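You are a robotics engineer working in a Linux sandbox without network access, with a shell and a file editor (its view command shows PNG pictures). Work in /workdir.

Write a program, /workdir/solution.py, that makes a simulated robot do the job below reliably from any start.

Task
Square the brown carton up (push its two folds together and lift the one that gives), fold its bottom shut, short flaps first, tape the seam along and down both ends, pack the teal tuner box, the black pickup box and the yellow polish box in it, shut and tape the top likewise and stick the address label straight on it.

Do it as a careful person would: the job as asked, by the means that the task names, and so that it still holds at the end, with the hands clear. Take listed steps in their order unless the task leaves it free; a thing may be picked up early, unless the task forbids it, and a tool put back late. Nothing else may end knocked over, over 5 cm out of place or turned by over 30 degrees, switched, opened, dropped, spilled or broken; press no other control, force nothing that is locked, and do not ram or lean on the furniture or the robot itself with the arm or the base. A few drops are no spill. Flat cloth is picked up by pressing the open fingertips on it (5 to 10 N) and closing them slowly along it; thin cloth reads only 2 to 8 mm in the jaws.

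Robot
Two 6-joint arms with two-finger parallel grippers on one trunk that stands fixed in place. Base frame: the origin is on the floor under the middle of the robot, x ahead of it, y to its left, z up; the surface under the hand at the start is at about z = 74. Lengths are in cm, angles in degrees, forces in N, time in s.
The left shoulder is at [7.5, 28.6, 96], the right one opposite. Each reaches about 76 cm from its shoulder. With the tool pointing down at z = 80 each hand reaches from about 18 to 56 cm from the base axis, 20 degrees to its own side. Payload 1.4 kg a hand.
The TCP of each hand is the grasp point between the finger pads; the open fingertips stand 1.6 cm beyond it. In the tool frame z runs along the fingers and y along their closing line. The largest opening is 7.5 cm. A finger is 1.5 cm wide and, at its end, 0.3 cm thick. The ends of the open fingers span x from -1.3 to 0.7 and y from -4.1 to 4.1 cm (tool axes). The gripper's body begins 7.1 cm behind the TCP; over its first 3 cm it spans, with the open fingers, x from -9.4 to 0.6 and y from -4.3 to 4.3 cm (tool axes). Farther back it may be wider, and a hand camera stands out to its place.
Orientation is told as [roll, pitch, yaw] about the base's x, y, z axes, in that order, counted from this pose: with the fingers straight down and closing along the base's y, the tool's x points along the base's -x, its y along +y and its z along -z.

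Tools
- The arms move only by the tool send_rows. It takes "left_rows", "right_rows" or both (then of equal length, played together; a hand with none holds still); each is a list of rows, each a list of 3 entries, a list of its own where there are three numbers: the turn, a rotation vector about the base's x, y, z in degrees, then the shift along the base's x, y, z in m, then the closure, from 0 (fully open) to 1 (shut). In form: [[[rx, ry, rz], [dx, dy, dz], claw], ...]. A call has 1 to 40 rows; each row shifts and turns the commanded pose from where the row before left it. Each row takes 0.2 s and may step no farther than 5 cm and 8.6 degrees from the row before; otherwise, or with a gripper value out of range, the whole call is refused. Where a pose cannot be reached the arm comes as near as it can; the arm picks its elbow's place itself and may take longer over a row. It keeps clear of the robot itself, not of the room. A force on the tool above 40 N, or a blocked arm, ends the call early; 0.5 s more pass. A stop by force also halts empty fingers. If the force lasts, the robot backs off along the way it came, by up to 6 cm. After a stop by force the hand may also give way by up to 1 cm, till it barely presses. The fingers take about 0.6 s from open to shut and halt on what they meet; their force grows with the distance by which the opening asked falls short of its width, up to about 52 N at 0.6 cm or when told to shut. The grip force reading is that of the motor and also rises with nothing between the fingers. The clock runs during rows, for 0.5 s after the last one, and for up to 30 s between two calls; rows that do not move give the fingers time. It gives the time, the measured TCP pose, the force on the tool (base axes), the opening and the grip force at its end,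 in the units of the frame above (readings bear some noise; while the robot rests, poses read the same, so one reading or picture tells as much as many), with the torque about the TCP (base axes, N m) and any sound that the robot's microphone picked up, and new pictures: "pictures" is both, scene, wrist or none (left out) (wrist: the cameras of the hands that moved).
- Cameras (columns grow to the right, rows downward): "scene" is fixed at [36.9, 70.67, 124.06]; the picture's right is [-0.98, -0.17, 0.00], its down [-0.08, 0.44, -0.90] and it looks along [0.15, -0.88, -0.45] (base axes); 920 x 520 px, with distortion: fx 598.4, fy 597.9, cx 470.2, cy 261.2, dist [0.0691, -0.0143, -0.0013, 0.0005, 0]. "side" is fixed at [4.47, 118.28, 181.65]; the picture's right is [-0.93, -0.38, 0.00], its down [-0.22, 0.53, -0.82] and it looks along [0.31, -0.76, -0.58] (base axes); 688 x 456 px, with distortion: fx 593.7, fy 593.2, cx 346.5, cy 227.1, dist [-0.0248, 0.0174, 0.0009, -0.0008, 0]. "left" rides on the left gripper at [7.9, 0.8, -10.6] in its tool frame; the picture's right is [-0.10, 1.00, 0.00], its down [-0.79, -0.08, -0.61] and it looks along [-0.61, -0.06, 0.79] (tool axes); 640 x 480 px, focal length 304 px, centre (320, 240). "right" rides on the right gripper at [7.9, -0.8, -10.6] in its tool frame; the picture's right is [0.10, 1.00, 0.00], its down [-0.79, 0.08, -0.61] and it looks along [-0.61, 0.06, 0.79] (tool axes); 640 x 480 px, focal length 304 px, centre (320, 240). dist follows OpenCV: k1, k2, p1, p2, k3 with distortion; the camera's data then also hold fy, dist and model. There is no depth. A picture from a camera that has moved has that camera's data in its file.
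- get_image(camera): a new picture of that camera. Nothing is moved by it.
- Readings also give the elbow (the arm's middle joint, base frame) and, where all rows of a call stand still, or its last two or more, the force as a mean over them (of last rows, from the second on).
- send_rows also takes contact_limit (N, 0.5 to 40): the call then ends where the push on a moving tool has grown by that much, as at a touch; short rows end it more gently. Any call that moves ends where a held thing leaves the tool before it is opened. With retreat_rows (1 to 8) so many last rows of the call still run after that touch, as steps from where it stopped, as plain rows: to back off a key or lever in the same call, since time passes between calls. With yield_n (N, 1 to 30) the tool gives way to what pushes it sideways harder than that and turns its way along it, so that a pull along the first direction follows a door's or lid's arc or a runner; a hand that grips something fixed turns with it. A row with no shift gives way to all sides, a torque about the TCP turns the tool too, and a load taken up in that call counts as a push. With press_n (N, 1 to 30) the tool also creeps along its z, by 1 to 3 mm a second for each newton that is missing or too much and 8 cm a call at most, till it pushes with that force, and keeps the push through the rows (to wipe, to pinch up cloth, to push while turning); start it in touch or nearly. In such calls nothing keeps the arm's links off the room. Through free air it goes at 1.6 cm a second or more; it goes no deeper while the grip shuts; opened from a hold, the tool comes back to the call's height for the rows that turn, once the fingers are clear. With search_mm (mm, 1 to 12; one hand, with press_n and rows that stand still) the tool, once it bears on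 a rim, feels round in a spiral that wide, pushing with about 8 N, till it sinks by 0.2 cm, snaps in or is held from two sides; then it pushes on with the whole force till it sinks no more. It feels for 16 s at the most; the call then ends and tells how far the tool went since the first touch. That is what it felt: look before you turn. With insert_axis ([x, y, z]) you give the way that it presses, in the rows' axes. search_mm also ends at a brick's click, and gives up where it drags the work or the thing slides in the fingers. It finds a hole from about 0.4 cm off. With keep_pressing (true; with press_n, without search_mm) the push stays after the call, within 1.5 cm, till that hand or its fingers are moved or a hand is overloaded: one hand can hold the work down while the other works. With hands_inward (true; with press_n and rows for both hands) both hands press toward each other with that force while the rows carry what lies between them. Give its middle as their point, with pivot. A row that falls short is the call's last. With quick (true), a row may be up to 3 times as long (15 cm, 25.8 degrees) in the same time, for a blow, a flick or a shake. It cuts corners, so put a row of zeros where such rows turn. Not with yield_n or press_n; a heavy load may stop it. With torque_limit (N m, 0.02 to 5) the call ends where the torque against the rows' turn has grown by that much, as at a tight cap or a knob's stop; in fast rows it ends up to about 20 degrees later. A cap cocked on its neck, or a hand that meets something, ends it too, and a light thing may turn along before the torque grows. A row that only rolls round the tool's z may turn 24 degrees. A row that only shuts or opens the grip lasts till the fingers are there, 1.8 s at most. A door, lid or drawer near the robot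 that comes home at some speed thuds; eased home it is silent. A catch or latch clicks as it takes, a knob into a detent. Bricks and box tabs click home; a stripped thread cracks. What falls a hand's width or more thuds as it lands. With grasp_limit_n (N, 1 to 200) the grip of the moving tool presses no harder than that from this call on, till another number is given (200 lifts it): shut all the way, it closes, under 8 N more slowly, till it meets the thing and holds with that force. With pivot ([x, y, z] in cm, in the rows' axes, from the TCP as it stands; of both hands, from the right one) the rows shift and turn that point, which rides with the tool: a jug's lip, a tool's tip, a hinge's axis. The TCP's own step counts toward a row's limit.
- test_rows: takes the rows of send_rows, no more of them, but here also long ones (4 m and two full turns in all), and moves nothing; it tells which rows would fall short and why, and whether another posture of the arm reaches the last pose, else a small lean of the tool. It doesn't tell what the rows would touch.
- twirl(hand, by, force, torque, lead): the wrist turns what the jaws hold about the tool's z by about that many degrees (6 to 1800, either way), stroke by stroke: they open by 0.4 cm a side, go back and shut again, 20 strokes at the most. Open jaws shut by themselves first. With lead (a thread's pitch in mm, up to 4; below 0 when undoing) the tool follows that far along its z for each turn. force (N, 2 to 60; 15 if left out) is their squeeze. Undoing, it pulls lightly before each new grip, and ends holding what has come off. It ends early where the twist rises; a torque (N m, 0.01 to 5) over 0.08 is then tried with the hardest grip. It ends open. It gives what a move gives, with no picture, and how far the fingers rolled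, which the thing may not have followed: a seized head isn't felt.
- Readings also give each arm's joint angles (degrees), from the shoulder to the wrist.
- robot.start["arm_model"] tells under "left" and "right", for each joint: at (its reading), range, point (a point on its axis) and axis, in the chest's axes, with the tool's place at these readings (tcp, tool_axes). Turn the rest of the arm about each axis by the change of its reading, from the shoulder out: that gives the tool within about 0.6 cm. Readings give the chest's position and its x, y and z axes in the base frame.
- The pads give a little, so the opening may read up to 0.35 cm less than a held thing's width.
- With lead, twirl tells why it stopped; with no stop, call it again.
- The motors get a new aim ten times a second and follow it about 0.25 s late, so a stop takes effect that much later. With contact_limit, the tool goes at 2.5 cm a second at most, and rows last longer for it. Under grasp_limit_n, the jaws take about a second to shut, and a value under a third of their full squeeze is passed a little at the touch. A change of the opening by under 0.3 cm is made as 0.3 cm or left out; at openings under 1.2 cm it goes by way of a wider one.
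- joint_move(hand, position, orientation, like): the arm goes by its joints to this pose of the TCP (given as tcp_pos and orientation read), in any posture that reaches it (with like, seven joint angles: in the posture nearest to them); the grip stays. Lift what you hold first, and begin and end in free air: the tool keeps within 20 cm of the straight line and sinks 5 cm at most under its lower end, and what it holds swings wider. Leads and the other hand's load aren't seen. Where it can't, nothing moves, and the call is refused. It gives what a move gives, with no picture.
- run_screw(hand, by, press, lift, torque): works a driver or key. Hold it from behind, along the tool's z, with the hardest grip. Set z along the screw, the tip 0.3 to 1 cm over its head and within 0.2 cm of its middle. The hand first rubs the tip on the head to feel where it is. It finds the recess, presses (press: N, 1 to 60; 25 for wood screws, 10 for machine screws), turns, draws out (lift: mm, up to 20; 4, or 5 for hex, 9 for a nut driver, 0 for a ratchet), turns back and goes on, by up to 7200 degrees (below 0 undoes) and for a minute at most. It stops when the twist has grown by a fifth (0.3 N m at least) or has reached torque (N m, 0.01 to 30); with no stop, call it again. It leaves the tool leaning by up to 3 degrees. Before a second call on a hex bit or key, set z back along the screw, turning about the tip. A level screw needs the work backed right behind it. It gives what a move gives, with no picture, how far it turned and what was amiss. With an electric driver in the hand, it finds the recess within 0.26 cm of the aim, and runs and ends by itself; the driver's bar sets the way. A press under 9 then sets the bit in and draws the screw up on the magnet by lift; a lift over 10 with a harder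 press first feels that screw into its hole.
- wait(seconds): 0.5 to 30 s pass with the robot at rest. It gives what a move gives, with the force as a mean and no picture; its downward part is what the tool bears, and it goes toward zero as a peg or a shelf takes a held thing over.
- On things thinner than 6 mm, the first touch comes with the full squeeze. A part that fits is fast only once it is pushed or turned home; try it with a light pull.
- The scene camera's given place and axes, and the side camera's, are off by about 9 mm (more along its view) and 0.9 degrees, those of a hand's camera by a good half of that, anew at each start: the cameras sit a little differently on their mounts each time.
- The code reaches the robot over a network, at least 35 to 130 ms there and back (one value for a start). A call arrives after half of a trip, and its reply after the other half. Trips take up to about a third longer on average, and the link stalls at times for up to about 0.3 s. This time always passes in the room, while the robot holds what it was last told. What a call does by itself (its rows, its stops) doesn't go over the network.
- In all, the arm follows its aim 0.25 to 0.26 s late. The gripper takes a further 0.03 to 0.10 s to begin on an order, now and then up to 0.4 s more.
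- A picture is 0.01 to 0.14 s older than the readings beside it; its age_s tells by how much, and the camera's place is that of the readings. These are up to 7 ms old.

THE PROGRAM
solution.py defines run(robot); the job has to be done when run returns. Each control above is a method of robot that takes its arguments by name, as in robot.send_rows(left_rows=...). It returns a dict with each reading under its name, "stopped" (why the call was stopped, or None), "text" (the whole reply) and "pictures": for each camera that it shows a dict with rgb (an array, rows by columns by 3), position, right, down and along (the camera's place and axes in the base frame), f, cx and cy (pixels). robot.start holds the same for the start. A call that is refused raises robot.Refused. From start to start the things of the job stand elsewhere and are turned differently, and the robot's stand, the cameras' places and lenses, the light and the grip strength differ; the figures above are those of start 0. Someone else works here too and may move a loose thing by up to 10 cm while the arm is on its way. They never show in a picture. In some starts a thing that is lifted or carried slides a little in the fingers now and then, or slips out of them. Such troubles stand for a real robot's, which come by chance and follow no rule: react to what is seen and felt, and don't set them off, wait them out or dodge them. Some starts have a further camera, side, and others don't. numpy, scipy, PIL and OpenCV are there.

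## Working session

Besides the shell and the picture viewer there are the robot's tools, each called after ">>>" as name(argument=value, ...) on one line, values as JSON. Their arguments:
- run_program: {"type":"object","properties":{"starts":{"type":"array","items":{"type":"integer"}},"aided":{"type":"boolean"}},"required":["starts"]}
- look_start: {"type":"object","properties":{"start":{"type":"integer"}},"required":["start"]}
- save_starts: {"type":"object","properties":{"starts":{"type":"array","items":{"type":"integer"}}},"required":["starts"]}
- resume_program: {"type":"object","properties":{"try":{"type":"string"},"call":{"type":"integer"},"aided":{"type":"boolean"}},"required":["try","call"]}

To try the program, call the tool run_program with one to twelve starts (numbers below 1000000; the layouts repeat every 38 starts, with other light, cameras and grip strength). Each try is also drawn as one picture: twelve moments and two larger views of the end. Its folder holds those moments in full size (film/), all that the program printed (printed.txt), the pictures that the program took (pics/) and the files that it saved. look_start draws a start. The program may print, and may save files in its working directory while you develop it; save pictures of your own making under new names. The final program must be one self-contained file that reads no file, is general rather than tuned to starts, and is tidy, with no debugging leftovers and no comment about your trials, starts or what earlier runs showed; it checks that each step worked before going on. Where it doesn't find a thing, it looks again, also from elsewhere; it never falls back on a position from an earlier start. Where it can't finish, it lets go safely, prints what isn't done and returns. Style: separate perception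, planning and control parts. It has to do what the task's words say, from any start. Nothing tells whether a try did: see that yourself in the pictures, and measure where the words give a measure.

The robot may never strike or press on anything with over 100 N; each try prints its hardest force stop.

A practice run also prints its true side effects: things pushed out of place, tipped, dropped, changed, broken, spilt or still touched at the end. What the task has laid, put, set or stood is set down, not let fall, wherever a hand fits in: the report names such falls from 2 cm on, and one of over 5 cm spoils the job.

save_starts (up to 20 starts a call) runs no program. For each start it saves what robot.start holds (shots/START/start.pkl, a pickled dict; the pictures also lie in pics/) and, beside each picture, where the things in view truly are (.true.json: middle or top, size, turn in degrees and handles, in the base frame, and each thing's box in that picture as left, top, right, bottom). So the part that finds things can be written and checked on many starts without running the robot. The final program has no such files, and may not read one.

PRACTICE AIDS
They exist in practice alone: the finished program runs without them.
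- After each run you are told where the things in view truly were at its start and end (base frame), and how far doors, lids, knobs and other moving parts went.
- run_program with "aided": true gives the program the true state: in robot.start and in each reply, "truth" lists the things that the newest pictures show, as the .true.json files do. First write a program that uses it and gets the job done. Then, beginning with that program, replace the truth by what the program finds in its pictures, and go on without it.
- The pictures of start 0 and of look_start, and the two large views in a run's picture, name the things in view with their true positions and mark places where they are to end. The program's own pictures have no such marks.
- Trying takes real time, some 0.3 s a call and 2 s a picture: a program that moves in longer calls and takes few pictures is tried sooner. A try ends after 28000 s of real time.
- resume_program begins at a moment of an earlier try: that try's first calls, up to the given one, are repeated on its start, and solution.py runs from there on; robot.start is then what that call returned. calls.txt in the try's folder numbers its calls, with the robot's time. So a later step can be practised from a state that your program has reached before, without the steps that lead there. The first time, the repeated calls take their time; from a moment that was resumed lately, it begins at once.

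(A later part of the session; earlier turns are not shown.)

```bash
cd /workdir && cat src/f2_gun.py src/g_ctl.py src/d_things.py
```

```text
# ---------------------------------------------------------------- planning: the tape gun

def handle_grasp(along, pitch, camera):
    """The tool's pose in the gun's frame, with the hand's camera toward the nose (1) or the handle's end (-1)."""
    return Pose((along, HANDLE_Y, -0.5), tool_axes(turn(Y, -pitch) @ -Z, X * camera))


TAPE_FORCE = 8.0
TAPING_GRASP = handle_grasp(-6.0, 0, 1)
PARKS = [Pose((x, y, TABLE_Z + GUN_WIDTH / 2), turn(Z, heading)) @ Pose(-ROLL)
         for x, y, heading in itertools.product(range(32, 41, 2), range(22, 33, 2), (25, 32, 39, 46, 53))]


def gun_load(grasp):
    return placed(GUN_BALLS, grasp.inv())


def swing_poses(start, goal, count=6):
    """Poses of the lying gun on the way from one pose to another, turning about its roll."""
    hub = Pose(ROLL)
    return [(start @ hub).toward(goal @ hub, k / (count - 1)) @ hub.inv() for k in range(count)]


def swing_options(poses):
    for along, pitch in itertools.product((-7.5, -9.0, -10.5), (20, 10, 0, -10, -20, -30)):
        aims = [Aim(pose @ handle_grasp(along, pitch, -1), gap=0.0) for pose in poses]
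        first, last = aims[0].changed(gap=6.0), aims[-1].changed(gap=6.0)
        yield abs(pitch) / 40 + abs(along + 9) / 10, [first.away(Z * 6), first] + aims + [last, last.away(Z * 6)]


def plan_swing(room, start, goals, other):
    """The left hand's aims that drag the lying gun to the first of some poses that it can be brought to."""
    for goal in goals:
        poses = swing_poses(start, goal)
        if min(room.space(pose(GUN_BALLS[:, :3]), [GUN]) for pose in poses[1:]) < 2.0:
            continue
        touched = [[block.on(pose) for block in GUN_BLOCKS[:2]] for pose in poses[:1] * 2 + poses + poses[-1:] * 2]
        aims = room.rank("left", swing_options(poses), other, ignore=(GUN, "table"), touched=touched, least=0.1, enough=2.0)[1]
        if aims:
            return aims, goal
    raise Trouble("there is no room to turn the tape gun")


def taking_aims(gun):
    around = Aim(gun @ TAPING_GRASP, gap=6.0)
    return [around.away(Z * 6), around]


def taking_ease(room, gun):
    return min(room.ease("left", aim, ignore=(GUN, "table")) for aim in taking_aims(gun))


def park_worth(room, table, gun):
    """How well the gun lies on the table, clear of other things, and to hand for taping."""
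    place = min(room.space(gun(GUN_BALLS[:, :3]), [GUN]) - 2.1, -table.distances(gun(GUN_MIDDLE) - Z * 10) - 1.5)
    return place if place < 0 else min(place, taking_ease(room, gun))


def plan_parks(room, table):
    """The poses in which the gun may lie for the left hand to take it up for taping, the best first."""
    return sorted(PARKS, key=lambda gun: np.linalg.norm(gun(ROLL)[:2] - (36, 28)) / 30 - park_worth(room, table, gun))[:12]


def gun_on(carton, along, height, handle):
    """The gun with its roller at a place over the seam and its handle raised by an angle from the way it goes."""
    nose = turn(Y, -handle) @ -X
    axes = carton.pose.R @ np.column_stack([nose, np.cross(Y, nose), Y])
    return Pose(carton.pose(along, 0, height) - axes @ ROLLER, axes)


def roller_aim(carton, along, height, handle, ahead=0.0, up=0.0):
    """The left hand's aim that puts the roller at a place over the seam and presses it ahead and up."""
    return Aim(gun_on(carton, along, height, handle) @ TAPING_GRASP, carton.pose.R @ vec(ahead, 0, up), TAPING_GRASP.inv()(ROLLER), 0.0)


def taping_strokes(carton):
    """The aims of the strokes that lay the tape up the right wall, along the seam and down the left wall, and cut it."""
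    end, top, press = WALL_HALF[0] + CARD / 2 + ROLLER_RADIUS, SHUT_HEIGHT + ROLLER_RADIUS, TAPE_FORCE
    strokes = {"near": [(-end - 3, 0.6, 88), (-end - 0.6, 0.6, 88)],
               "start": [(-end, 0.6, 88, press)],
               "up": [(-end, 0.2, 88, press), (-end, 4.4, 88, press)],
               "over": [(-end - 0.4, 4.4, 88), (-end - 0.4, top + 0.8, 88), (-10, top + 0.8, 88), (-10, top, 88, 0, -press - 2),
                        (-6.8, top, 86, 0, -press - 2)],
               "along": [(-1, top, 68, 0, -press - 1), (5, top, 52, 0, -press), (9.9, top, 42, 0, -press)],
               "down": [(9.9, top + 0.7, 42), (end + 0.7, top + 0.7, 38), (end + 0.6, 4.3, 36), (end, 4.3, 36, -press), (end, 0.3, 36, -press)],
               "cut": [(end, -0.7, 38, -4), (end, -0.7, 58, -4), (end + 3, -0.2, 52)]}
    return {name: [roller_aim(carton, *station) for station in stations] for name, stations in strokes.items()}


def plan_hold(room, carton):
    """The right hand's aims that hold the flaps down, clear of the left hand's strokes with the gun."""
    strokes = taping_strokes(carton)
    if min(aim.margin("left") for aims in strokes.values() for aim in aims) < 3:
        raise Trouble("the carton stands where it cannot be taped")
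    early, late = (Sweep([aim.posture("left", gun_load(TAPING_GRASP)) for name in names for aim in strokes[name]])
                   for names in (("near", "up", "over"), ("along", "down", "cut")))
    return room.choose("right", fin_options(carton), [None] * 4 + [early] * 3 + [late], ignore=[CARTON], least=0.0)


WORK_PLACES = ((41, 2, 38), (43.5, -1, 38), (41, -1, 38), (43.5, 2, 41), (41, 5, 39), (43.5, -4, 36), (38.5, 2, 43), (38.5, 5, 43))


def plan_work_place(room, table):
    """The level frame at which the carton is folded and taped: well on the table, with room to take the gun and for its strokes."""
    def worth(frame):
        cartons = [standing(frame, below) for below in (OPEN_HEIGHT, SHUT_HEIGHT)]
        aims = [aim for carton in cartons for stroke in taping_strokes(carton).values() for aim in stroke]
        then = room.having(CARTON, [cartons[0].hull(SHUT_HEIGHT)])
        return min(min(room.clearance(aim.posture("left", gun_load(TAPING_GRASP)), ignore=(GUN, CARTON, "table")) for aim in aims),
                   room.space(outline(cartons[0].hull()), [CARTON]) - 1, -table.distances(frame.p - Z * 19) - 8.5,
                   max(park_worth(then, table, gun) for gun in PARKS) + 0.5, 2.0)

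    return max((Pose((x, y, TABLE_Z), turn(Z, heading)) for x, y, heading in WORK_PLACES), key=worth)


# ---------------------------------------------------------------- control: moving the arms

OTHER = {"left": "right", "right": "left"}
JOINT_LAG = vec(0.07, 0.12, 0.08, 0.33, 0.27, 0.32)
JOINT_DROOP = vec(-0.07, 0.13, -0.02, -0.04, -0.05, -0.05)


class Arms:
    """Moves both arms in true coordinates, by way of their models."""

    def __init__(self, robot, room):
        self.robot, self.room, self.reply = robot, room, robot.start
        self.models = {hand: ArmModel(hand) for hand in SIDE}
        self.opening = {hand: self.gap(hand) for hand in SIDE}
        self.load = {hand: None for hand in SIDE}
        self.weight = {hand: (0.0, FINGERTIP) for hand in SIDE}
        self.command, self.aim, self.trim, self.lag = {}, {}, {}, {}
        for hand in SIDE:
            self.rebase(hand)

    def rebase(self, hand):
        """Takes the place where an arm stands as its command."""
        self.command[hand] = Pose(self.reply[hand + "_tcp_pos"], from_rpy(self.reply[hand + "_orientation"]))
        self.trim[hand], self.lag[hand] = np.zeros(6), np.zeros(6)
        self.aim[hand] = Aim(self.pose(hand), gap=self.opening[hand])

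    def recalibrate(self, models):
        self.models = models
        for hand in SIDE:
            self.aim[hand] = Aim(self.pose(hand), gap=self.opening[hand])

    def readings(self, hand):
        return np.delete(np.array(self.reply[hand + "_joint angles"], float), 2)

    def angles(self, hand):
        """The readings, less what the gears give under the tool's load."""
        q = self.readings(hand)
        if not (self.weight[hand][0] or hand in self.aim and self.aim[hand].push.any()):
            return q
        own = weight_torques(hand, q)
        borne = np.radians(inverse(hand, self.command[hand]) - q - self.lag[hand] + JOINT_DROOP) * JOINT_STIFFNESS
        return q + gear_errors(own - borne) - gear_errors(own)

    def pose(self, hand):
        return self.models[hand].tool(self.angles(hand))

    def gap(self, hand):
        return float(self.reply[hand + "_finger_gap"])

    def force(self, hand):
        return np.array(self.reply[hand + "_force"], float)

    def posture(self, hand):
        return Posture(hand, inverse(hand, self.pose(hand)), self.gap(hand), self.load[hand])

    def carrying(self, hand, q):
        weight, middle = self.weight[hand]
        return joint_torques(hand, q, Z * weight, forward(hand, q)(middle))

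    def commands_for(self, hand, track):
        """The poses to command so that the soft, rubbing joints follow a list of aims."""
        commands, last = [self.command[hand]], self.models[hand].readings(self.aim[hand].pose)
        for aim in track:
            q = self.models[hand].readings(aim.pose)
            self.lag[hand], last = np.clip(self.lag[hand] + q - last, -JOINT_LAG, JOINT_LAG), q
            torques = joint_torques(hand, q, aim.push, forward(hand, q)(aim.point)) + self.carrying(hand, q)
            q = q + torques * JOINT_GIVE + self.lag[hand] + self.trim[hand] - JOINT_DROOP
            commands.append(forward(hand, np.clip(q, JOINT_LOW + 0.7, JOINT_HIGH - 0.7)))
        return commands

    def play(self, tracks, **options):
        """Plays lists of aims, one aim a row. Returns whether all rows ran."""
        commands = {hand: self.commands_for(hand, track) for hand, track in tracks.items()}
        rows = {hand: [] for hand in tracks}
        for k in range(len(next(iter(tracks.values())))):
            steps = {hand: (poses[k + 1].p - poses[k].p, rotvec(poses[k + 1].R @ poses[k].R.T)) for hand, poses in commands.items()}
            parts = int(max(max(np.linalg.norm(shift) / 4.8, np.linalg.norm(spin) / 8.3) for shift, spin in steps.values())) + 1
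            for hand, (shift, spin) in steps.items():
                if tracks[hand][k].gap is not None:
                    self.opening[hand] = tracks[hand][k].gap
                claw = float(np.clip(1 - self.opening[hand] / FULL_GAP, 0, 1))
                rows[hand] += [[(spin / parts).tolist(), (shift / parts / 100).tolist(), claw]] * parts
        count = len(next(iter(rows.values())))
        calls = math.ceil(count / 40)
        for k in range(calls):
            part = slice(k * count // calls, (k + 1) * count // calls)
            self.reply = self.robot.send_rows(**{hand + "_rows": rows[hand][part] for hand in rows}, **options)
            if self.reply["stopped"] or "out of reach" in self.reply["text"]:
                for hand in tracks:
                    self.opening[hand] = FULL_GAP * (1 - rows[hand][part][0][2])
                    self.rebase(hand)
                return False
        for hand, track in tracks.items():
            self.command[hand], self.aim[hand] = commands[hand][-1], track[-1].changed(gap=self.opening[hand])
        return True

    def move(self, goals, pace=2.5, rest=0, **options):
        """Moves along straight lines through a pose or aim, or a list of them, for each hand; pace is in cm a row."""
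        goals = {hand: [g if isinstance(g, Aim) else Aim(g) for g in (goal if isinstance(goal, list) else [goal])]
                 for hand, goal in goals.items()}
        tracks = {hand: [self.aim[hand]] for hand in goals}
        for k in range(max(map(len, goals.values()))):
            legs = {hand: (tracks[hand][-1], aims[min(k, len(aims) - 1)]) for hand, aims in goals.items()}
            length = max(max(a.pose.gap(b.pose)[0], a.pose.gap(b.pose)[1] / 3, np.linalg.norm(a.push - b.push) / 5)
                         for a, b in legs.values())
            count = max(1, math.ceil(length / pace))
            for hand, (a, b) in legs.items():
                tracks[hand] += [a.toward(b, (n + 1) / count) for n in range(count)]
        return self.play({hand: track[1:] + track[-1:] * rest for hand, track in tracks.items()}, **options)

    def grip(self, hand, gap, **options):
        return self.play({hand: [self.aim[hand].changed(gap=gap)] * 2}, **options)

    def withdraw(self, hand, distance):
        """Draws a hand back along its fingers."""
        aim = self.aim[hand]
        return self.move({hand: aim.away(-aim.pose.R[:, 2] * distance)}, 2.0)

    def travel(self, hand, goal, ignore=(), pace=4.0):
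        """Takes one arm to an aim by a free way."""
        if joint_margin(hand, goal.pose) < 1:
            raise Trouble(f"a place is out of the {hand} arm's reach")
        for _ in range(2):
            way = [inverse(hand, self.aim[hand].pose)]
            way += self.room.route(hand, way[0], inverse(hand, goal.pose), max(self.gap(hand), goal.gap or 0),
                                   self.posture(OTHER[hand]), self.load[hand], ignore)
            track = []
            for a, b in zip(way, way[1:]):
                shift, spin = forward(hand, a).gap(forward(hand, b))
                count = math.ceil(max(shift * 1.1, spin / 1.9, np.abs(b - a).max() / 2) / pace + 0.01)
                track += [Aim(forward(hand, a + (b - a) * (n + 1) / count)) for n in range(count)]
            track[len(track) // 3:] = [aim.changed(gap=goal.gap) for aim in track[len(track) // 3:]]
            self.trim[hand] = np.zeros(6)
            if self.play({hand: track + [goal]}):
                return
        raise Trouble(f"the {hand} arm was stopped on its way")

    def place(self, hand):
        return self.pose(hand)(self.aim[hand].point)

    def miss(self, hand):
        return self.place(hand) - self.aim[hand].place

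    def relax(self, hand):
        """Stops a hand's push, where it is."""
        self.move({hand: self.aim[hand].away(self.miss(hand))}, 1.0)

    def strain(self, hand):
        q = self.readings(hand)
        carried = np.degrees(self.carrying(hand, q) / JOINT_STIFFNESS)
        return inverse(hand, self.command[hand]) - q - carried - self.trim[hand] - self.lag[hand] + JOINT_DROOP

    def felt(self, hand):
        """The force with which the tool pushes, from how far the joints give way."""
        q = self.readings(hand)
        give = [np.degrees(joint_torques(hand, q, axis, forward(hand, q)(self.aim[hand].point)) / JOINT_STIFFNESS) for axis in (X, Y, Z)]
        return np.linalg.lstsq((np.array(give) / JOINT_LAG).T, self.strain(hand) / JOINT_LAG, rcond=None)[0]

    def stray(self, hand):
        """By how much a hand misses its aim, other than along its push."""
        miss, push = self.miss(hand), self.aim[hand].push
        return miss - push * (push @ miss) / max(push @ push, 1e-6)

    def settle(self, *hands, within=0.15):
        """Makes up for what is left of the joints' friction and of a load's weight."""
        for _ in range(3):
            off = [hand for hand in hands if np.linalg.norm(self.stray(hand)) > within]
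            if not off:
                return
            for hand in off:
                goal = self.aim[hand].pose.shifted(self.miss(hand) - self.stray(hand))
                self.trim[hand] = np.clip(self.trim[hand] + 0.7 * (inverse(hand, goal) - inverse(hand, self.pose(hand))), -4, 4)
            self.play({hand: [self.aim[hand]] for hand in off})

    def look(self, hand, slack=9):
        picture = self.robot.get_image(camera=hand)["pictures"][hand]
        in_the_way = np.vstack([self.posture(OTHER[hand]).bulk, self.posture(hand).upper_arm])
        return View(hand, picture, self.angles(hand), self.gap(hand), self.models[hand], in_the_way, slack)


# ---------------------------------------------------------------- the things' shapes

CARTON, GUN, LABEL = "brown carton", "tape gun", "address label"
CARD = 0.34
FLAP = 8.1
WALL_HALF = vec(11.17, 8.17)
HINGE_HEIGHT = (4.7, 5.1)
SHUT_HEIGHT = HINGE_HEIGHT[1] + CARD / 2
OPEN_HEIGHT = HINGE_HEIGHT[1] + FLAP
LEFT_FOLD, CREASE, RIGHT_FOLD = -11.0, 11.0, 27.0
FLAT_CARTON = Block(Pose(((LEFT_FOLD + RIGHT_FOLD) / 2, 0, 0.6)), (RIGHT_FOLD - LEFT_FOLD, 2 * OPEN_HEIGHT, 1.2))


class Carton:
    """The opened carton. Its frame lies in the middle of the walls, x along the seam and z toward the upper end.
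    With shear, the long wall on the side of y is ahead of the other."""

    def __init__(self, pose, shear=0.0, below=OPEN_HEIGHT):
        self.pose, self.shear, self.below = pose, shear, below

    @property
    def ground(self):
        return self.pose @ Pose(-Z * self.below)

    def faced(self):
        """The same standing carton, its frame turned so that x leads away from the robot and to the left."""
        return Carton(self.pose @ Pose(R=turn(Z, 180 * (abs(wrap(self.pose.yaw - 75)) > 90))), self.shear, self.below)

    def wall(self, axis, side):
        """Frame in the middle of a wall, y upward and z out of it. Axis 0 has the short walls."""
        skew = turn(Z, -self.shear)
        middle, out = (X * side * WALL_HALF[0], skew @ X * side) if axis == 0 else (skew @ Y * side * WALL_HALF[1], Y * side)
        return self.pose @ Pose(middle, np.column_stack([np.cross(Z, out), Z, out]))

    def flap(self, axis, side, angle):
        """Frame on an upper flap's hinge, y along the flap and z out of its outer face."""
        return self.wall(axis, side) @ Pose(Y * HINGE_HEIGHT[axis], turn(X, -angle))

    def flap_block(self, axis, side, angle):
        return Block(self.flap(axis, side, angle) @ Pose((0, FLAP / 2, 0)), (2 * WALL_HALF[1 - axis] - 2 * CARD, FLAP, CARD))

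    def wall_block(self, axis, side):
        """A wall, with its lower flap while that is open."""
        low = min(self.below, HINGE_HEIGHT[axis] + FLAP)
        return Block(self.wall(axis, side) @ Pose(Y * (HINGE_HEIGHT[axis] - low) / 2), (2 * WALL_HALF[1 - axis], HINGE_HEIGHT[axis] + low, CARD))

    def blocks(self, short=0.0, long=0.0):
        """Walls and upper flaps, these folded in by the given angles (one for both, or one for each side)."""
        return [block for axis, angles in enumerate((short, long)) for side, angle in zip((1, -1), np.broadcast_to(angles, 2))
                for block in (self.wall_block(axis, side), self.flap_block(axis, side, angle))]

    def hull(self, above=OPEN_HEIGHT):
        size = 2 * WALL_HALF + CARD + (2 * WALL_HALF[1] * abs(math.sin(math.radians(self.shear))), 0)
        return Block(self.pose @ Pose((0, 0, (above - self.below) / 2)), (*size, above + self.below))


def standing(frame, below, shear=0.0):
    """The carton as it stands on a level frame."""
    return Carton(frame @ Pose(Z * below), shear, below)


def lying(frame, shear=0.0):
    """The carton as it lies on its front wall, its middle over a level frame. Its bottom is the upper end."""
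    return Carton(frame @ Pose(Z * (WALL_HALF[1] * math.cos(math.radians(shear)) + CARD / 2), turn(X, 90)), shear)


ROLL = vec(3.7, 0.9, 0.0)
ROLLER = vec(14.15, -5.05, 0.0)
ROLLER_RADIUS = 1.2
GUN_WIDTH = 5.8
GUN_WEIGHT = 3.0
GUN_MIDDLE = vec(0.5, -1.0, 0.0)
HANDLE_Y = -1.7
GUN_BALLS = np.array([(*(ROLL + turn(Z, a) @ X * 3.3 + Z * z), 2.1) for a in range(0, 360, 45) for z in (-1, 1)]
                     + [(x, HANDLE_Y, 0, 1.7) for x in (-14, -11.5, -9, -6.5, -4)]
                     + [(x, y, z, 1.3) for x, y in ((14.15, -5.05), (12.7, -2.8), (10.5, -4)) for z in (-1.6, 1.6)])
GUN_BLOCKS = [Drum(Pose(ROLL - Z * 0.2), (10.8, 10.8, 5.4)), Block(Pose((11.8, -3.6, -0.2)), (7.2, 5.4, 5.4)),
              Block(Pose((2, -2.5, -2.4)), (12, 5, 1)), Block(Pose((-8.7, HANDLE_Y, 0)), (13, 2.1, 3.0))]

BOXES = {"teal tuner box": vec(11.0, 5.5, 4.0), "black pickup box": vec(11.5, 5.0, 3.5), "yellow polish box": vec(8.5, 4.0, 3.5)}
LABEL_SIZE = vec(11.4, 7.6, 0.02)
LABEL_HEIGHT = 7.5
FEEDER = Block(Pose((2.8, 0, -3.8)), (10.8, 11.6, 7.4))
LEAFLET = Block(Pose(R=turn(Y, 30)) @ Pose((0.2, 0, 15.4)), (0.4, 42, 30))
```

```bash
cd /workdir && cat src/f_plan.py src/g_eyes.py src/h9_job.py
```

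```text
# ---------------------------------------------------------------- planning: room for the arms

JOINT_STIFFNESS = vec(330, 380, 400, 18, 11.5, 11.5)
JOINT_GIVE = np.degrees(1 / JOINT_STIFFNESS) + GEAR_GIVE
BODY = [Block(Pose((-1, 0, 86)), (37.6, 120, 8.4)), Block(Pose((0, 0, 100)), (12, 12, 120))]
WAY_LOW, WAY_HIGH = vec(-90, -50, 30, -85, 6, -114), vec(130, 114, 171, 85, 174, 114)


class Trouble(Exception):
    """A step could not be done."""


class Aim:
    """Where a tool is to be, with what force one of its points is to push there, and how wide its jaws stand."""

    def __init__(self, pose, push=(0, 0, 0), point=FINGERTIP, gap=None):
        self.pose, self.push, self.point, self.gap = pose, np.array(push, float), np.array(point, float), gap

    @classmethod
    def at(cls, place, axes, point=FINGERTIP, push=(0, 0, 0), gap=None):
        return cls(Pose(place - axes @ point, axes), push, point, gap)

    @property
    def place(self):
        return self.pose(self.point)

    def changed(self, **parts):
        return Aim(**{**vars(self), **parts})

    def away(self, shift):
        """The same aim, shifted and pushing on nothing."""
        return self.changed(pose=self.pose.shifted(shift), push=(0, 0, 0))

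    def toward(self, other, s):
        def between(a, b):
            return a + s * (b - a)

        gap = other.gap if self.gap is None or other.gap is None else between(self.gap, other.gap)
        return Aim.at(between(self.place, other.place), self.pose.toward(other.pose, s).R, between(self.point, other.point),
                      between(self.push, other.push), gap)

    def posture(self, hand, load=None):
        return Posture(hand, inverse(hand, self.pose), self.gap or 0.0, load)

    def margin(self, hand):
        """Degrees by which the joints stay inside their ranges, also with what they have to be commanded on for the push."""
        margin = joint_margin(hand, self.pose)
        if margin < 0 or not self.push.any():
            return margin
        q = inverse(hand, self.pose)
        q = q + joint_torques(hand, q, self.push, self.place) * JOINT_GIVE
        return min(margin, (q - JOINT_LOW).min() + 3, (JOINT_HIGH - q).min() + 3)


class Room:
    """The obstacles round the arms, and free ways between them."""

    def __init__(self):
        self.blocks = {"table": [Block(Pose((60, 0, TABLE_Z - 20)), (200, 200, 40))]}
        self.random = np.random.default_rng(0)

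    def put(self, name, pose):
        self.blocks[name] = [block.on(pose) for block in THINGS[name].blocks]

    def having(self, name, blocks):
        """Another room, in which one thing takes up other blocks."""
        room = Room()
        room.blocks = {**self.blocks, name: blocks}
        return room

    def bound(self, table, leaflet, gun):
        """Notes the wall at the table's right end, the instruction board, and the other work that lies beyond the tape gun."""
        near, right, _ = table.corners()[0]
        beyond = Pose((near + 33, gun.p[1] + 59, TABLE_Z))
        self.blocks["surroundings"] = [Block(Pose((50, right - 21, 100)), (200, 40, 200)), Block(beyond, (66, 100, 8)),
                                       Block(leaflet @ LEAFLET.pose @ Pose(X * 3), LEAFLET.size + X * 6),
                                       Block(beyond @ LEAFLET.pose @ Pose(X * 3), (6, 100, 30))]

    def obstacles(self, ignore=()):
        return [block for name, blocks in self.blocks.items() if name not in ignore for block in blocks]

    def space(self, points, ignore=()):
        """Least distance of some points from what stands on and about the table."""
        return float(min(block.distances(points).min() for block in self.obstacles(("table", *ignore)) + BODY))

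    def clearance(self, posture, other=None, ignore=(), touched=()):
        """Least distance of an arm from the obstacles, itself and the other arm. Fingertips may meet touched blocks."""
        points, radii = posture.outline[:, :3], posture.outline[:, 3]
        gaps = [(block.distances(points) - radii).min() for block in self.obstacles(ignore)]
        body = min((block.distances(points) - radii).min() for block in BODY)
        gaps.append(min(body + 1.0, 8 * body + 1.0))
        for block in touched:
            distances = block.distances(points) - radii
            distances[:len(FINGER_TAPER)] = np.where(FINGER_TAPER > 10, 10, distances[:len(FINGER_TAPER)] * FINGER_TAPER)
            gaps.append(distances.min())
        gaps.append(ball_gap(posture.front, posture.upper_arm) - 1.5)
        if other is not None:
            gaps.append(ball_gap(posture.bulk, other.bulk))
        return float(min(gaps))

    def ease(self, hand, aim, other=None, load=None, ignore=(), touched=()):
        """How well an arm takes an aim: its clearance in cm, or less where a joint nears its end."""
        reach = aim.margin(hand) / 5
        if reach < 0.6:
            return reach - 5
        room = self.clearance(aim.posture(hand, load), other, ignore, touched)
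        return min(reach, room, 3.0) + 0.05 * min(reach, 7.0) + 0.05 * min(room, 6.0)

    def rank(self, hand, options, others=None, load=None, ignore=(), touched=None, least=0.8, enough=4.0):
        """Of options (penalty, aims in a list or in named stages) the one that the arm takes with most ease: that ease and its aims."""
        best, chosen = -math.inf, (-math.inf, None)
        for penalty, stages in options:
            worst, aims = enough, sum(stages.values(), []) if isinstance(stages, dict) else stages
            for k in sorted(range(len(aims)), key=lambda k: -abs(2 * k - len(aims))):
                if worst - penalty <= best or worst < least:
                    break
                other = others[k] if isinstance(others, list) else others
                worst = min(worst, self.ease(hand, aims[k], other, load, ignore, touched[k] if touched else ()))
            if worst - penalty > best and worst >= least:
                best, chosen = worst - penalty, (worst, stages)
        return chosen

    def choose(self, hand, options, *others, **conditions):
        aims = self.rank(hand, options, *others, **conditions)[1]
        if aims is None:
            raise Trouble(f"the {hand} hand has no room to work")
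        return aims

    def route(self, hand, start, goal, gap, other=None, load=None, ignore=()):
        """Joint angles of the corners of a free way from start to goal; it keeps a margin, less so near its ends."""
        def room_at(q):
            return self.clearance(Posture(hand, q, gap, load), other, ignore)

        def free(a, b, margin):
            count = int(np.abs(b - a).max() / 3) + 1
            for k in sorted(range(1, count + 1), key=lambda k: -(k & -k)):
                q = a + (b - a) * k / count
                if room_at(q) < min([margin] + [have + margin / 30 * np.abs(q - end).max() for end, have in ends]):
                    return False
            return True

        ends = [(q, room_at(q) - 0.2) for q in (start, goal)]
        for margin in (2.5, 1.4, 0.6):
            way = self.explore(hand, start, goal, functools.partial(free, margin=margin))
            if way:
                return way
        raise Trouble(f"no free way for the {hand} arm")

    def explore(self, hand, start, goal, free):
        """Grows a tree of free steps from each end till they meet."""
        if free(start, goal):
            return [goal]
        trees = [[(start, None)], [(goal, None)]]
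        for attempt in range(1000):
            tree, facing = trees[attempt % 2], trees[1 - attempt % 2]
            if attempt % 4 < 2:
                node = tree[self.random.integers(len(tree))]
                target = inverse(hand, forward(hand, node[0]).shifted(self.random.normal((0, 0, 5), 4)))
            else:
                target = start + (goal - start) * self.random.random() + self.random.normal(size=6) * (15 + attempt / 20)
                node = min(tree, key=lambda item: np.linalg.norm(item[0] - target))
                target = node[0] + (target - node[0]) * self.random.choice((0.3, 1.0))
            if (np.clip(target, WAY_LOW, WAY_HIGH) != target).any() or not free(node[0], target):
                continue
            tree.append((target, node))
            nearest = min(facing, key=lambda item: np.linalg.norm(item[0] - target))
            if free(target, nearest[0]):
                way = self.branch(tree[-1])[::-1] + self.branch(nearest)
                return self.shortened(way[::-1] if attempt % 2 else way, free)[1:]
        return None

    @staticmethod
    def branch(node):
        return [node[0]] + (Room.branch(node[1]) if node[1] else [])

    @staticmethod
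    def shortened(way, free):
        for _ in range(5):
            k = 1
            while k < len(way) - 1:
                nearer = (2 * way[k] + way[k - 1] + way[k + 1]) / 4
                if free(way[k - 1], way[k + 1]):
                    del way[k]
                    continue
                if free(way[k - 1], nearer) and free(nearer, way[k + 1]):
                    way[k] = nearer
                k += 1
        return way


# ---------------------------------------------------------------- control: looking

SURVEY = ((34, -30, 100, -10, -5, 40), (36, -28, 104, -30, 15, 70), (48, -12, 98, 10, -25, 60), (28, -6, 90, -30, -15, 80),
          (42, -4, 96, 0, -45, 15), (44, -26, 98, 0, -35, -10), (34, -12, 104, 0, -18, 0), (32, -2, 96, 10, -20, -55),
          (34, 0, 108, 20, 10, -65), (36, -24, 90, 30, 15, -90), (32, -28, 106, 20, 0, -90), (42, -22, 106, 10, -20, -40))
UNSEEN = [Block(Pose((60, 0, TABLE_Z + 4)), (200, 200, 10)), Block(Pose((50, -62, 100)), (200, 40, 200)),
          Block(Pose((50, 0, TABLE_Z), turn(Y, 24)) @ Pose((10, 0, 14)), (20, 200, 30))]
SIGHT = unit(vec(0, -0.3, 1))


def mirrored(hand, x, y, z, roll, pitch, yaw, gap=None):
    """An aim that is given for the right hand, for either hand."""
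    s = -SIDE[hand]
    return Aim(Pose((x, s * y, z), from_rpy((s * roll, pitch, s * yaw))), gap=gap)


REST = {hand: mirrored(hand, 30, -32, 104, 0, -20, 0) for hand in SIDE}


def sight_options(hand, mount, target, distance, heading, drop, gap, here):
    """Ways to get a target into the free part of the hand's picture, seen about along a heading and from a height angle."""
    upright = tool_axes(SIGHT, X).T
    for swing, more, roll, back in itertools.product((0, -20, 20, -40, 40, -60, 60), (0, 12, -12, 25), range(-90, 91, 30), (0, 5)):
        way = turn(Z, heading + swing) @ turn(Y, drop + more) @ X
        axes = tool_axes(way, turn(Z, heading + swing) @ Y) @ turn(Z, roll) @ upright
        pose = Pose(target - way * (distance + back), axes) @ mount.inv()
        yield abs(swing) / 50 + abs(more) / 25 + back / 10 + here.gap(pose)[1] / 200, [Aim(pose, gap=gap)]


class Eyes:
    """Takes pictures with the hands' cameras and keeps track of where the things are."""

    def __init__(self, arms):
        self.arms, self.room = arms, arms.room
        self.places, self.table, self.carton = {}, None, None

    def survey(self):
        """Looks over the table from many sides, learns the arms' errors from the pictures and finds the things."""
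        arms, views = self.arms, []
        self.room.blocks["surroundings"] = UNSEEN
        for hand in SIDE:
            arms.travel(hand, REST[hand])
        for hand in SIDE:
            for spot in SURVEY:
                arms.travel(hand, mirrored(hand, *spot, FULL_GAP))
                views.append(arms.look(hand, slack=31))
            arms.travel(hand, REST[hand])
        arms.recalibrate(calibrate(views, match_features(views)))
        self.table = find_table(views)
        for name, thing in THINGS.items():
            self.note(name, find(thing, views, self.table) or self.seek(name))
        self.room.bound(self.table, find_leaflet(views, self.table), self.places[GUN])

    def note(self, name, pose):
        self.places[name] = pose
        self.room.put(name, pose)
        return pose

    def forget(self, name):
        self.places.pop(name, None)
        self.room.blocks.pop(name, None)

    def screens(self, *shown):
        return self.room.obstacles(("table", "surroundings", *shown))

    def look_at(self, hand, target, distance, heading=None, drop=52):
        """A view of a place; unless a heading is given, from the hand's own side."""
        arms = self.arms
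        heading = Pose(R=tool_axes(Z, target - arm_base(hand))).yaw if heading is None else heading
        options = sight_options(hand, arms.models[hand].mount, target, distance, heading, drop, arms.opening[hand], arms.pose(hand))
        aims = self.room.choose(hand, sorted(options, key=lambda option: option[0]), arms.posture(OTHER[hand]), arms.load[hand], least=2.0, enough=2.6)
        arms.travel(hand, aims[0])
        return arms.look(hand)

    def seek(self, name):
        """Looks over the whole table for a thing, with whichever hands are free to."""
        views = []
        hands = sorted(SIDE, key=lambda hand: (hand == "left") != (name == GUN))
        for hand in (hand for hand in hands if self.arms.aim[hand].push @ Z > -1):
            for x, y in ((35, 32), (55, 28), (45, 5), (30, 12)):
                try:
                    views.append(self.look_at(hand, vec(x, SIDE[hand] * y, TABLE_Z), 34))
                except Trouble:
                    continue
            self.arms.travel(hand, REST[hand])
            pose = find(THINGS[name], views, self.table, self.screens(name)) if views else None
            if pose:
                return pose
        raise Trouble(f"the {name} is not to be seen")

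    def locate(self, name, views):
        """Where a thing lies now: near where it was, as some views show, or else wherever further looks find it."""
        thing, last = THINGS[name], self.places[name]
        fit = Fit(thing.shape, views, self.screens(name))
        pose = fit.search(last, 1, 5)
        if fit.agreement(pose)[0] > 1.25 * SOUND_FIT:
            return self.note(name, pose)
        hand = views[0].hand
        wider = [self.look_at(hand, last.p, 32, heading) for heading in (None, 60 * SIDE[hand])]
        return self.note(name, find(thing, views + wider, self.table, self.screens(name)) or self.seek(name))

    def stays(self, name, *hands):
        """Whether a thing still lies where it was, as the hands see it from where they are."""
        last, before = self.places[name], [self.arms.aim[hand] for hand in hands]
        shift, spin = last.gap(self.locate(name, [self.arms.look(hand) for hand in hands]))
        if shift < 0.9 and spin < 4:
            self.note(name, last)
        return self.places[name] is last and all(aim is self.arms.aim[hand] for aim, hand in zip(before, hands))

    def refresh(self, name, hand):
        """Looks at a thing that a hand has just let go of."""
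        self.locate(name, [self.arms.look(hand)])

    def inspect(self, build, guess, flaps=(0, 0), hands=tuple(SIDE), shears=(3, 16)):
        """Looks at the opened carton, which build makes for a shear in a level frame. Returns that frame and the shear."""
        middle, views = (guess @ build(0).pose).p, []
        for distance, heading, reach, swing in ((36, 50, 3, 10), (42, 10, 12, 40)):
            views += [self.look_at(hand, middle, distance, -SIDE[hand] * heading) for hand in hands]
            pose, shear, agreement = fit_carton(build, guess, views, flaps, self.screens(CARTON), reach, swing, shears)
            if agreement > SOUND_CARTON:
                return pose, shear
        raise Trouble("the carton is not as it should be")

    def expect(self, carton, above=OPEN_HEIGHT):
        self.places.pop(CARTON, None)
        self.carton, self.room.blocks[CARTON] = carton, [carton.hull(above)]
        return carton

    def tube(self, middle):
        """The level frame under the middle of the lying carton, and its shear."""
        self.expect(lying(middle))
        middle, shear = self.inspect(functools.partial(lying, Pose()), middle, shears=(4, 18, 32))
        self.expect(lying(middle, shear))
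        return middle, shear

    def standing(self, flaps=(0, 0), **ways):
        """The carton, which stands about where it was expected."""
        below, above = self.carton.below, SHUT_HEIGHT + FLAP * max(0, math.cos(math.radians(np.hstack(flaps).min())))
        self.expect(self.carton, above)
        frame, shear = self.inspect(functools.partial(standing, Pose(), below), self.carton.ground, flaps, **ways)
        return self.expect(standing(frame, below, shear), above)


# ---------------------------------------------------------------- the job

class Job:
    def __init__(self, robot):
        self.eyes = Eyes(Arms(robot, Room()))
        self.arms, self.room = self.eyes.arms, self.eyes.room
        self.squaring, self.carrying, self.folding = Squaring(self.eyes), Carrying(self.eyes), Folding(self.eyes)
        self.taping, self.packing, self.labelling = Taping(self.eyes), Packing(self.eyes), Labelling(self.eyes)
        self.bench = self.lying = self.gun_home = self.aside = None

    def look_round(self):
        self.eyes.survey()
        self.bench, self.gun_home = plan_work_place(self.room, self.eyes.table), self.eyes.places[GUN]

    def square_up(self):
        self.lying = self.squaring.true_up(self.squaring.square())

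    def stand_up(self):
        self.carrying.stand_up(self.bench)
        self.carrying.shift(self.bench)

    def fold(self):
        self.aside = self.folding.shut()

    def tape(self):
        self.taping.pick_up()
        self.taping.tape(self.aside)
        self.taping.lay_down()
        self.eyes.standing(SHUT, shears=[0])

    def turn_over(self):
        self.carrying.turn_over(self.bench.p)
        self.carrying.shift(self.bench)

    def pack(self):
        self.arms.travel("left", REST["left"])
        for name in BOXES:
            self.packing.pack(name)
        self.eyes.standing(shears=[0])

    def label(self):
        self.arms.travel("left", REST["left"])
        style, spot = self.labelling.peel()
        self.labelling.lay(style, spot)
        self.labelling.press(spot)

    def tidy_up(self):
        self.taping.swing([self.gun_home])
        for hand in SIDE:
            self.arms.travel(hand, REST[hand])
```

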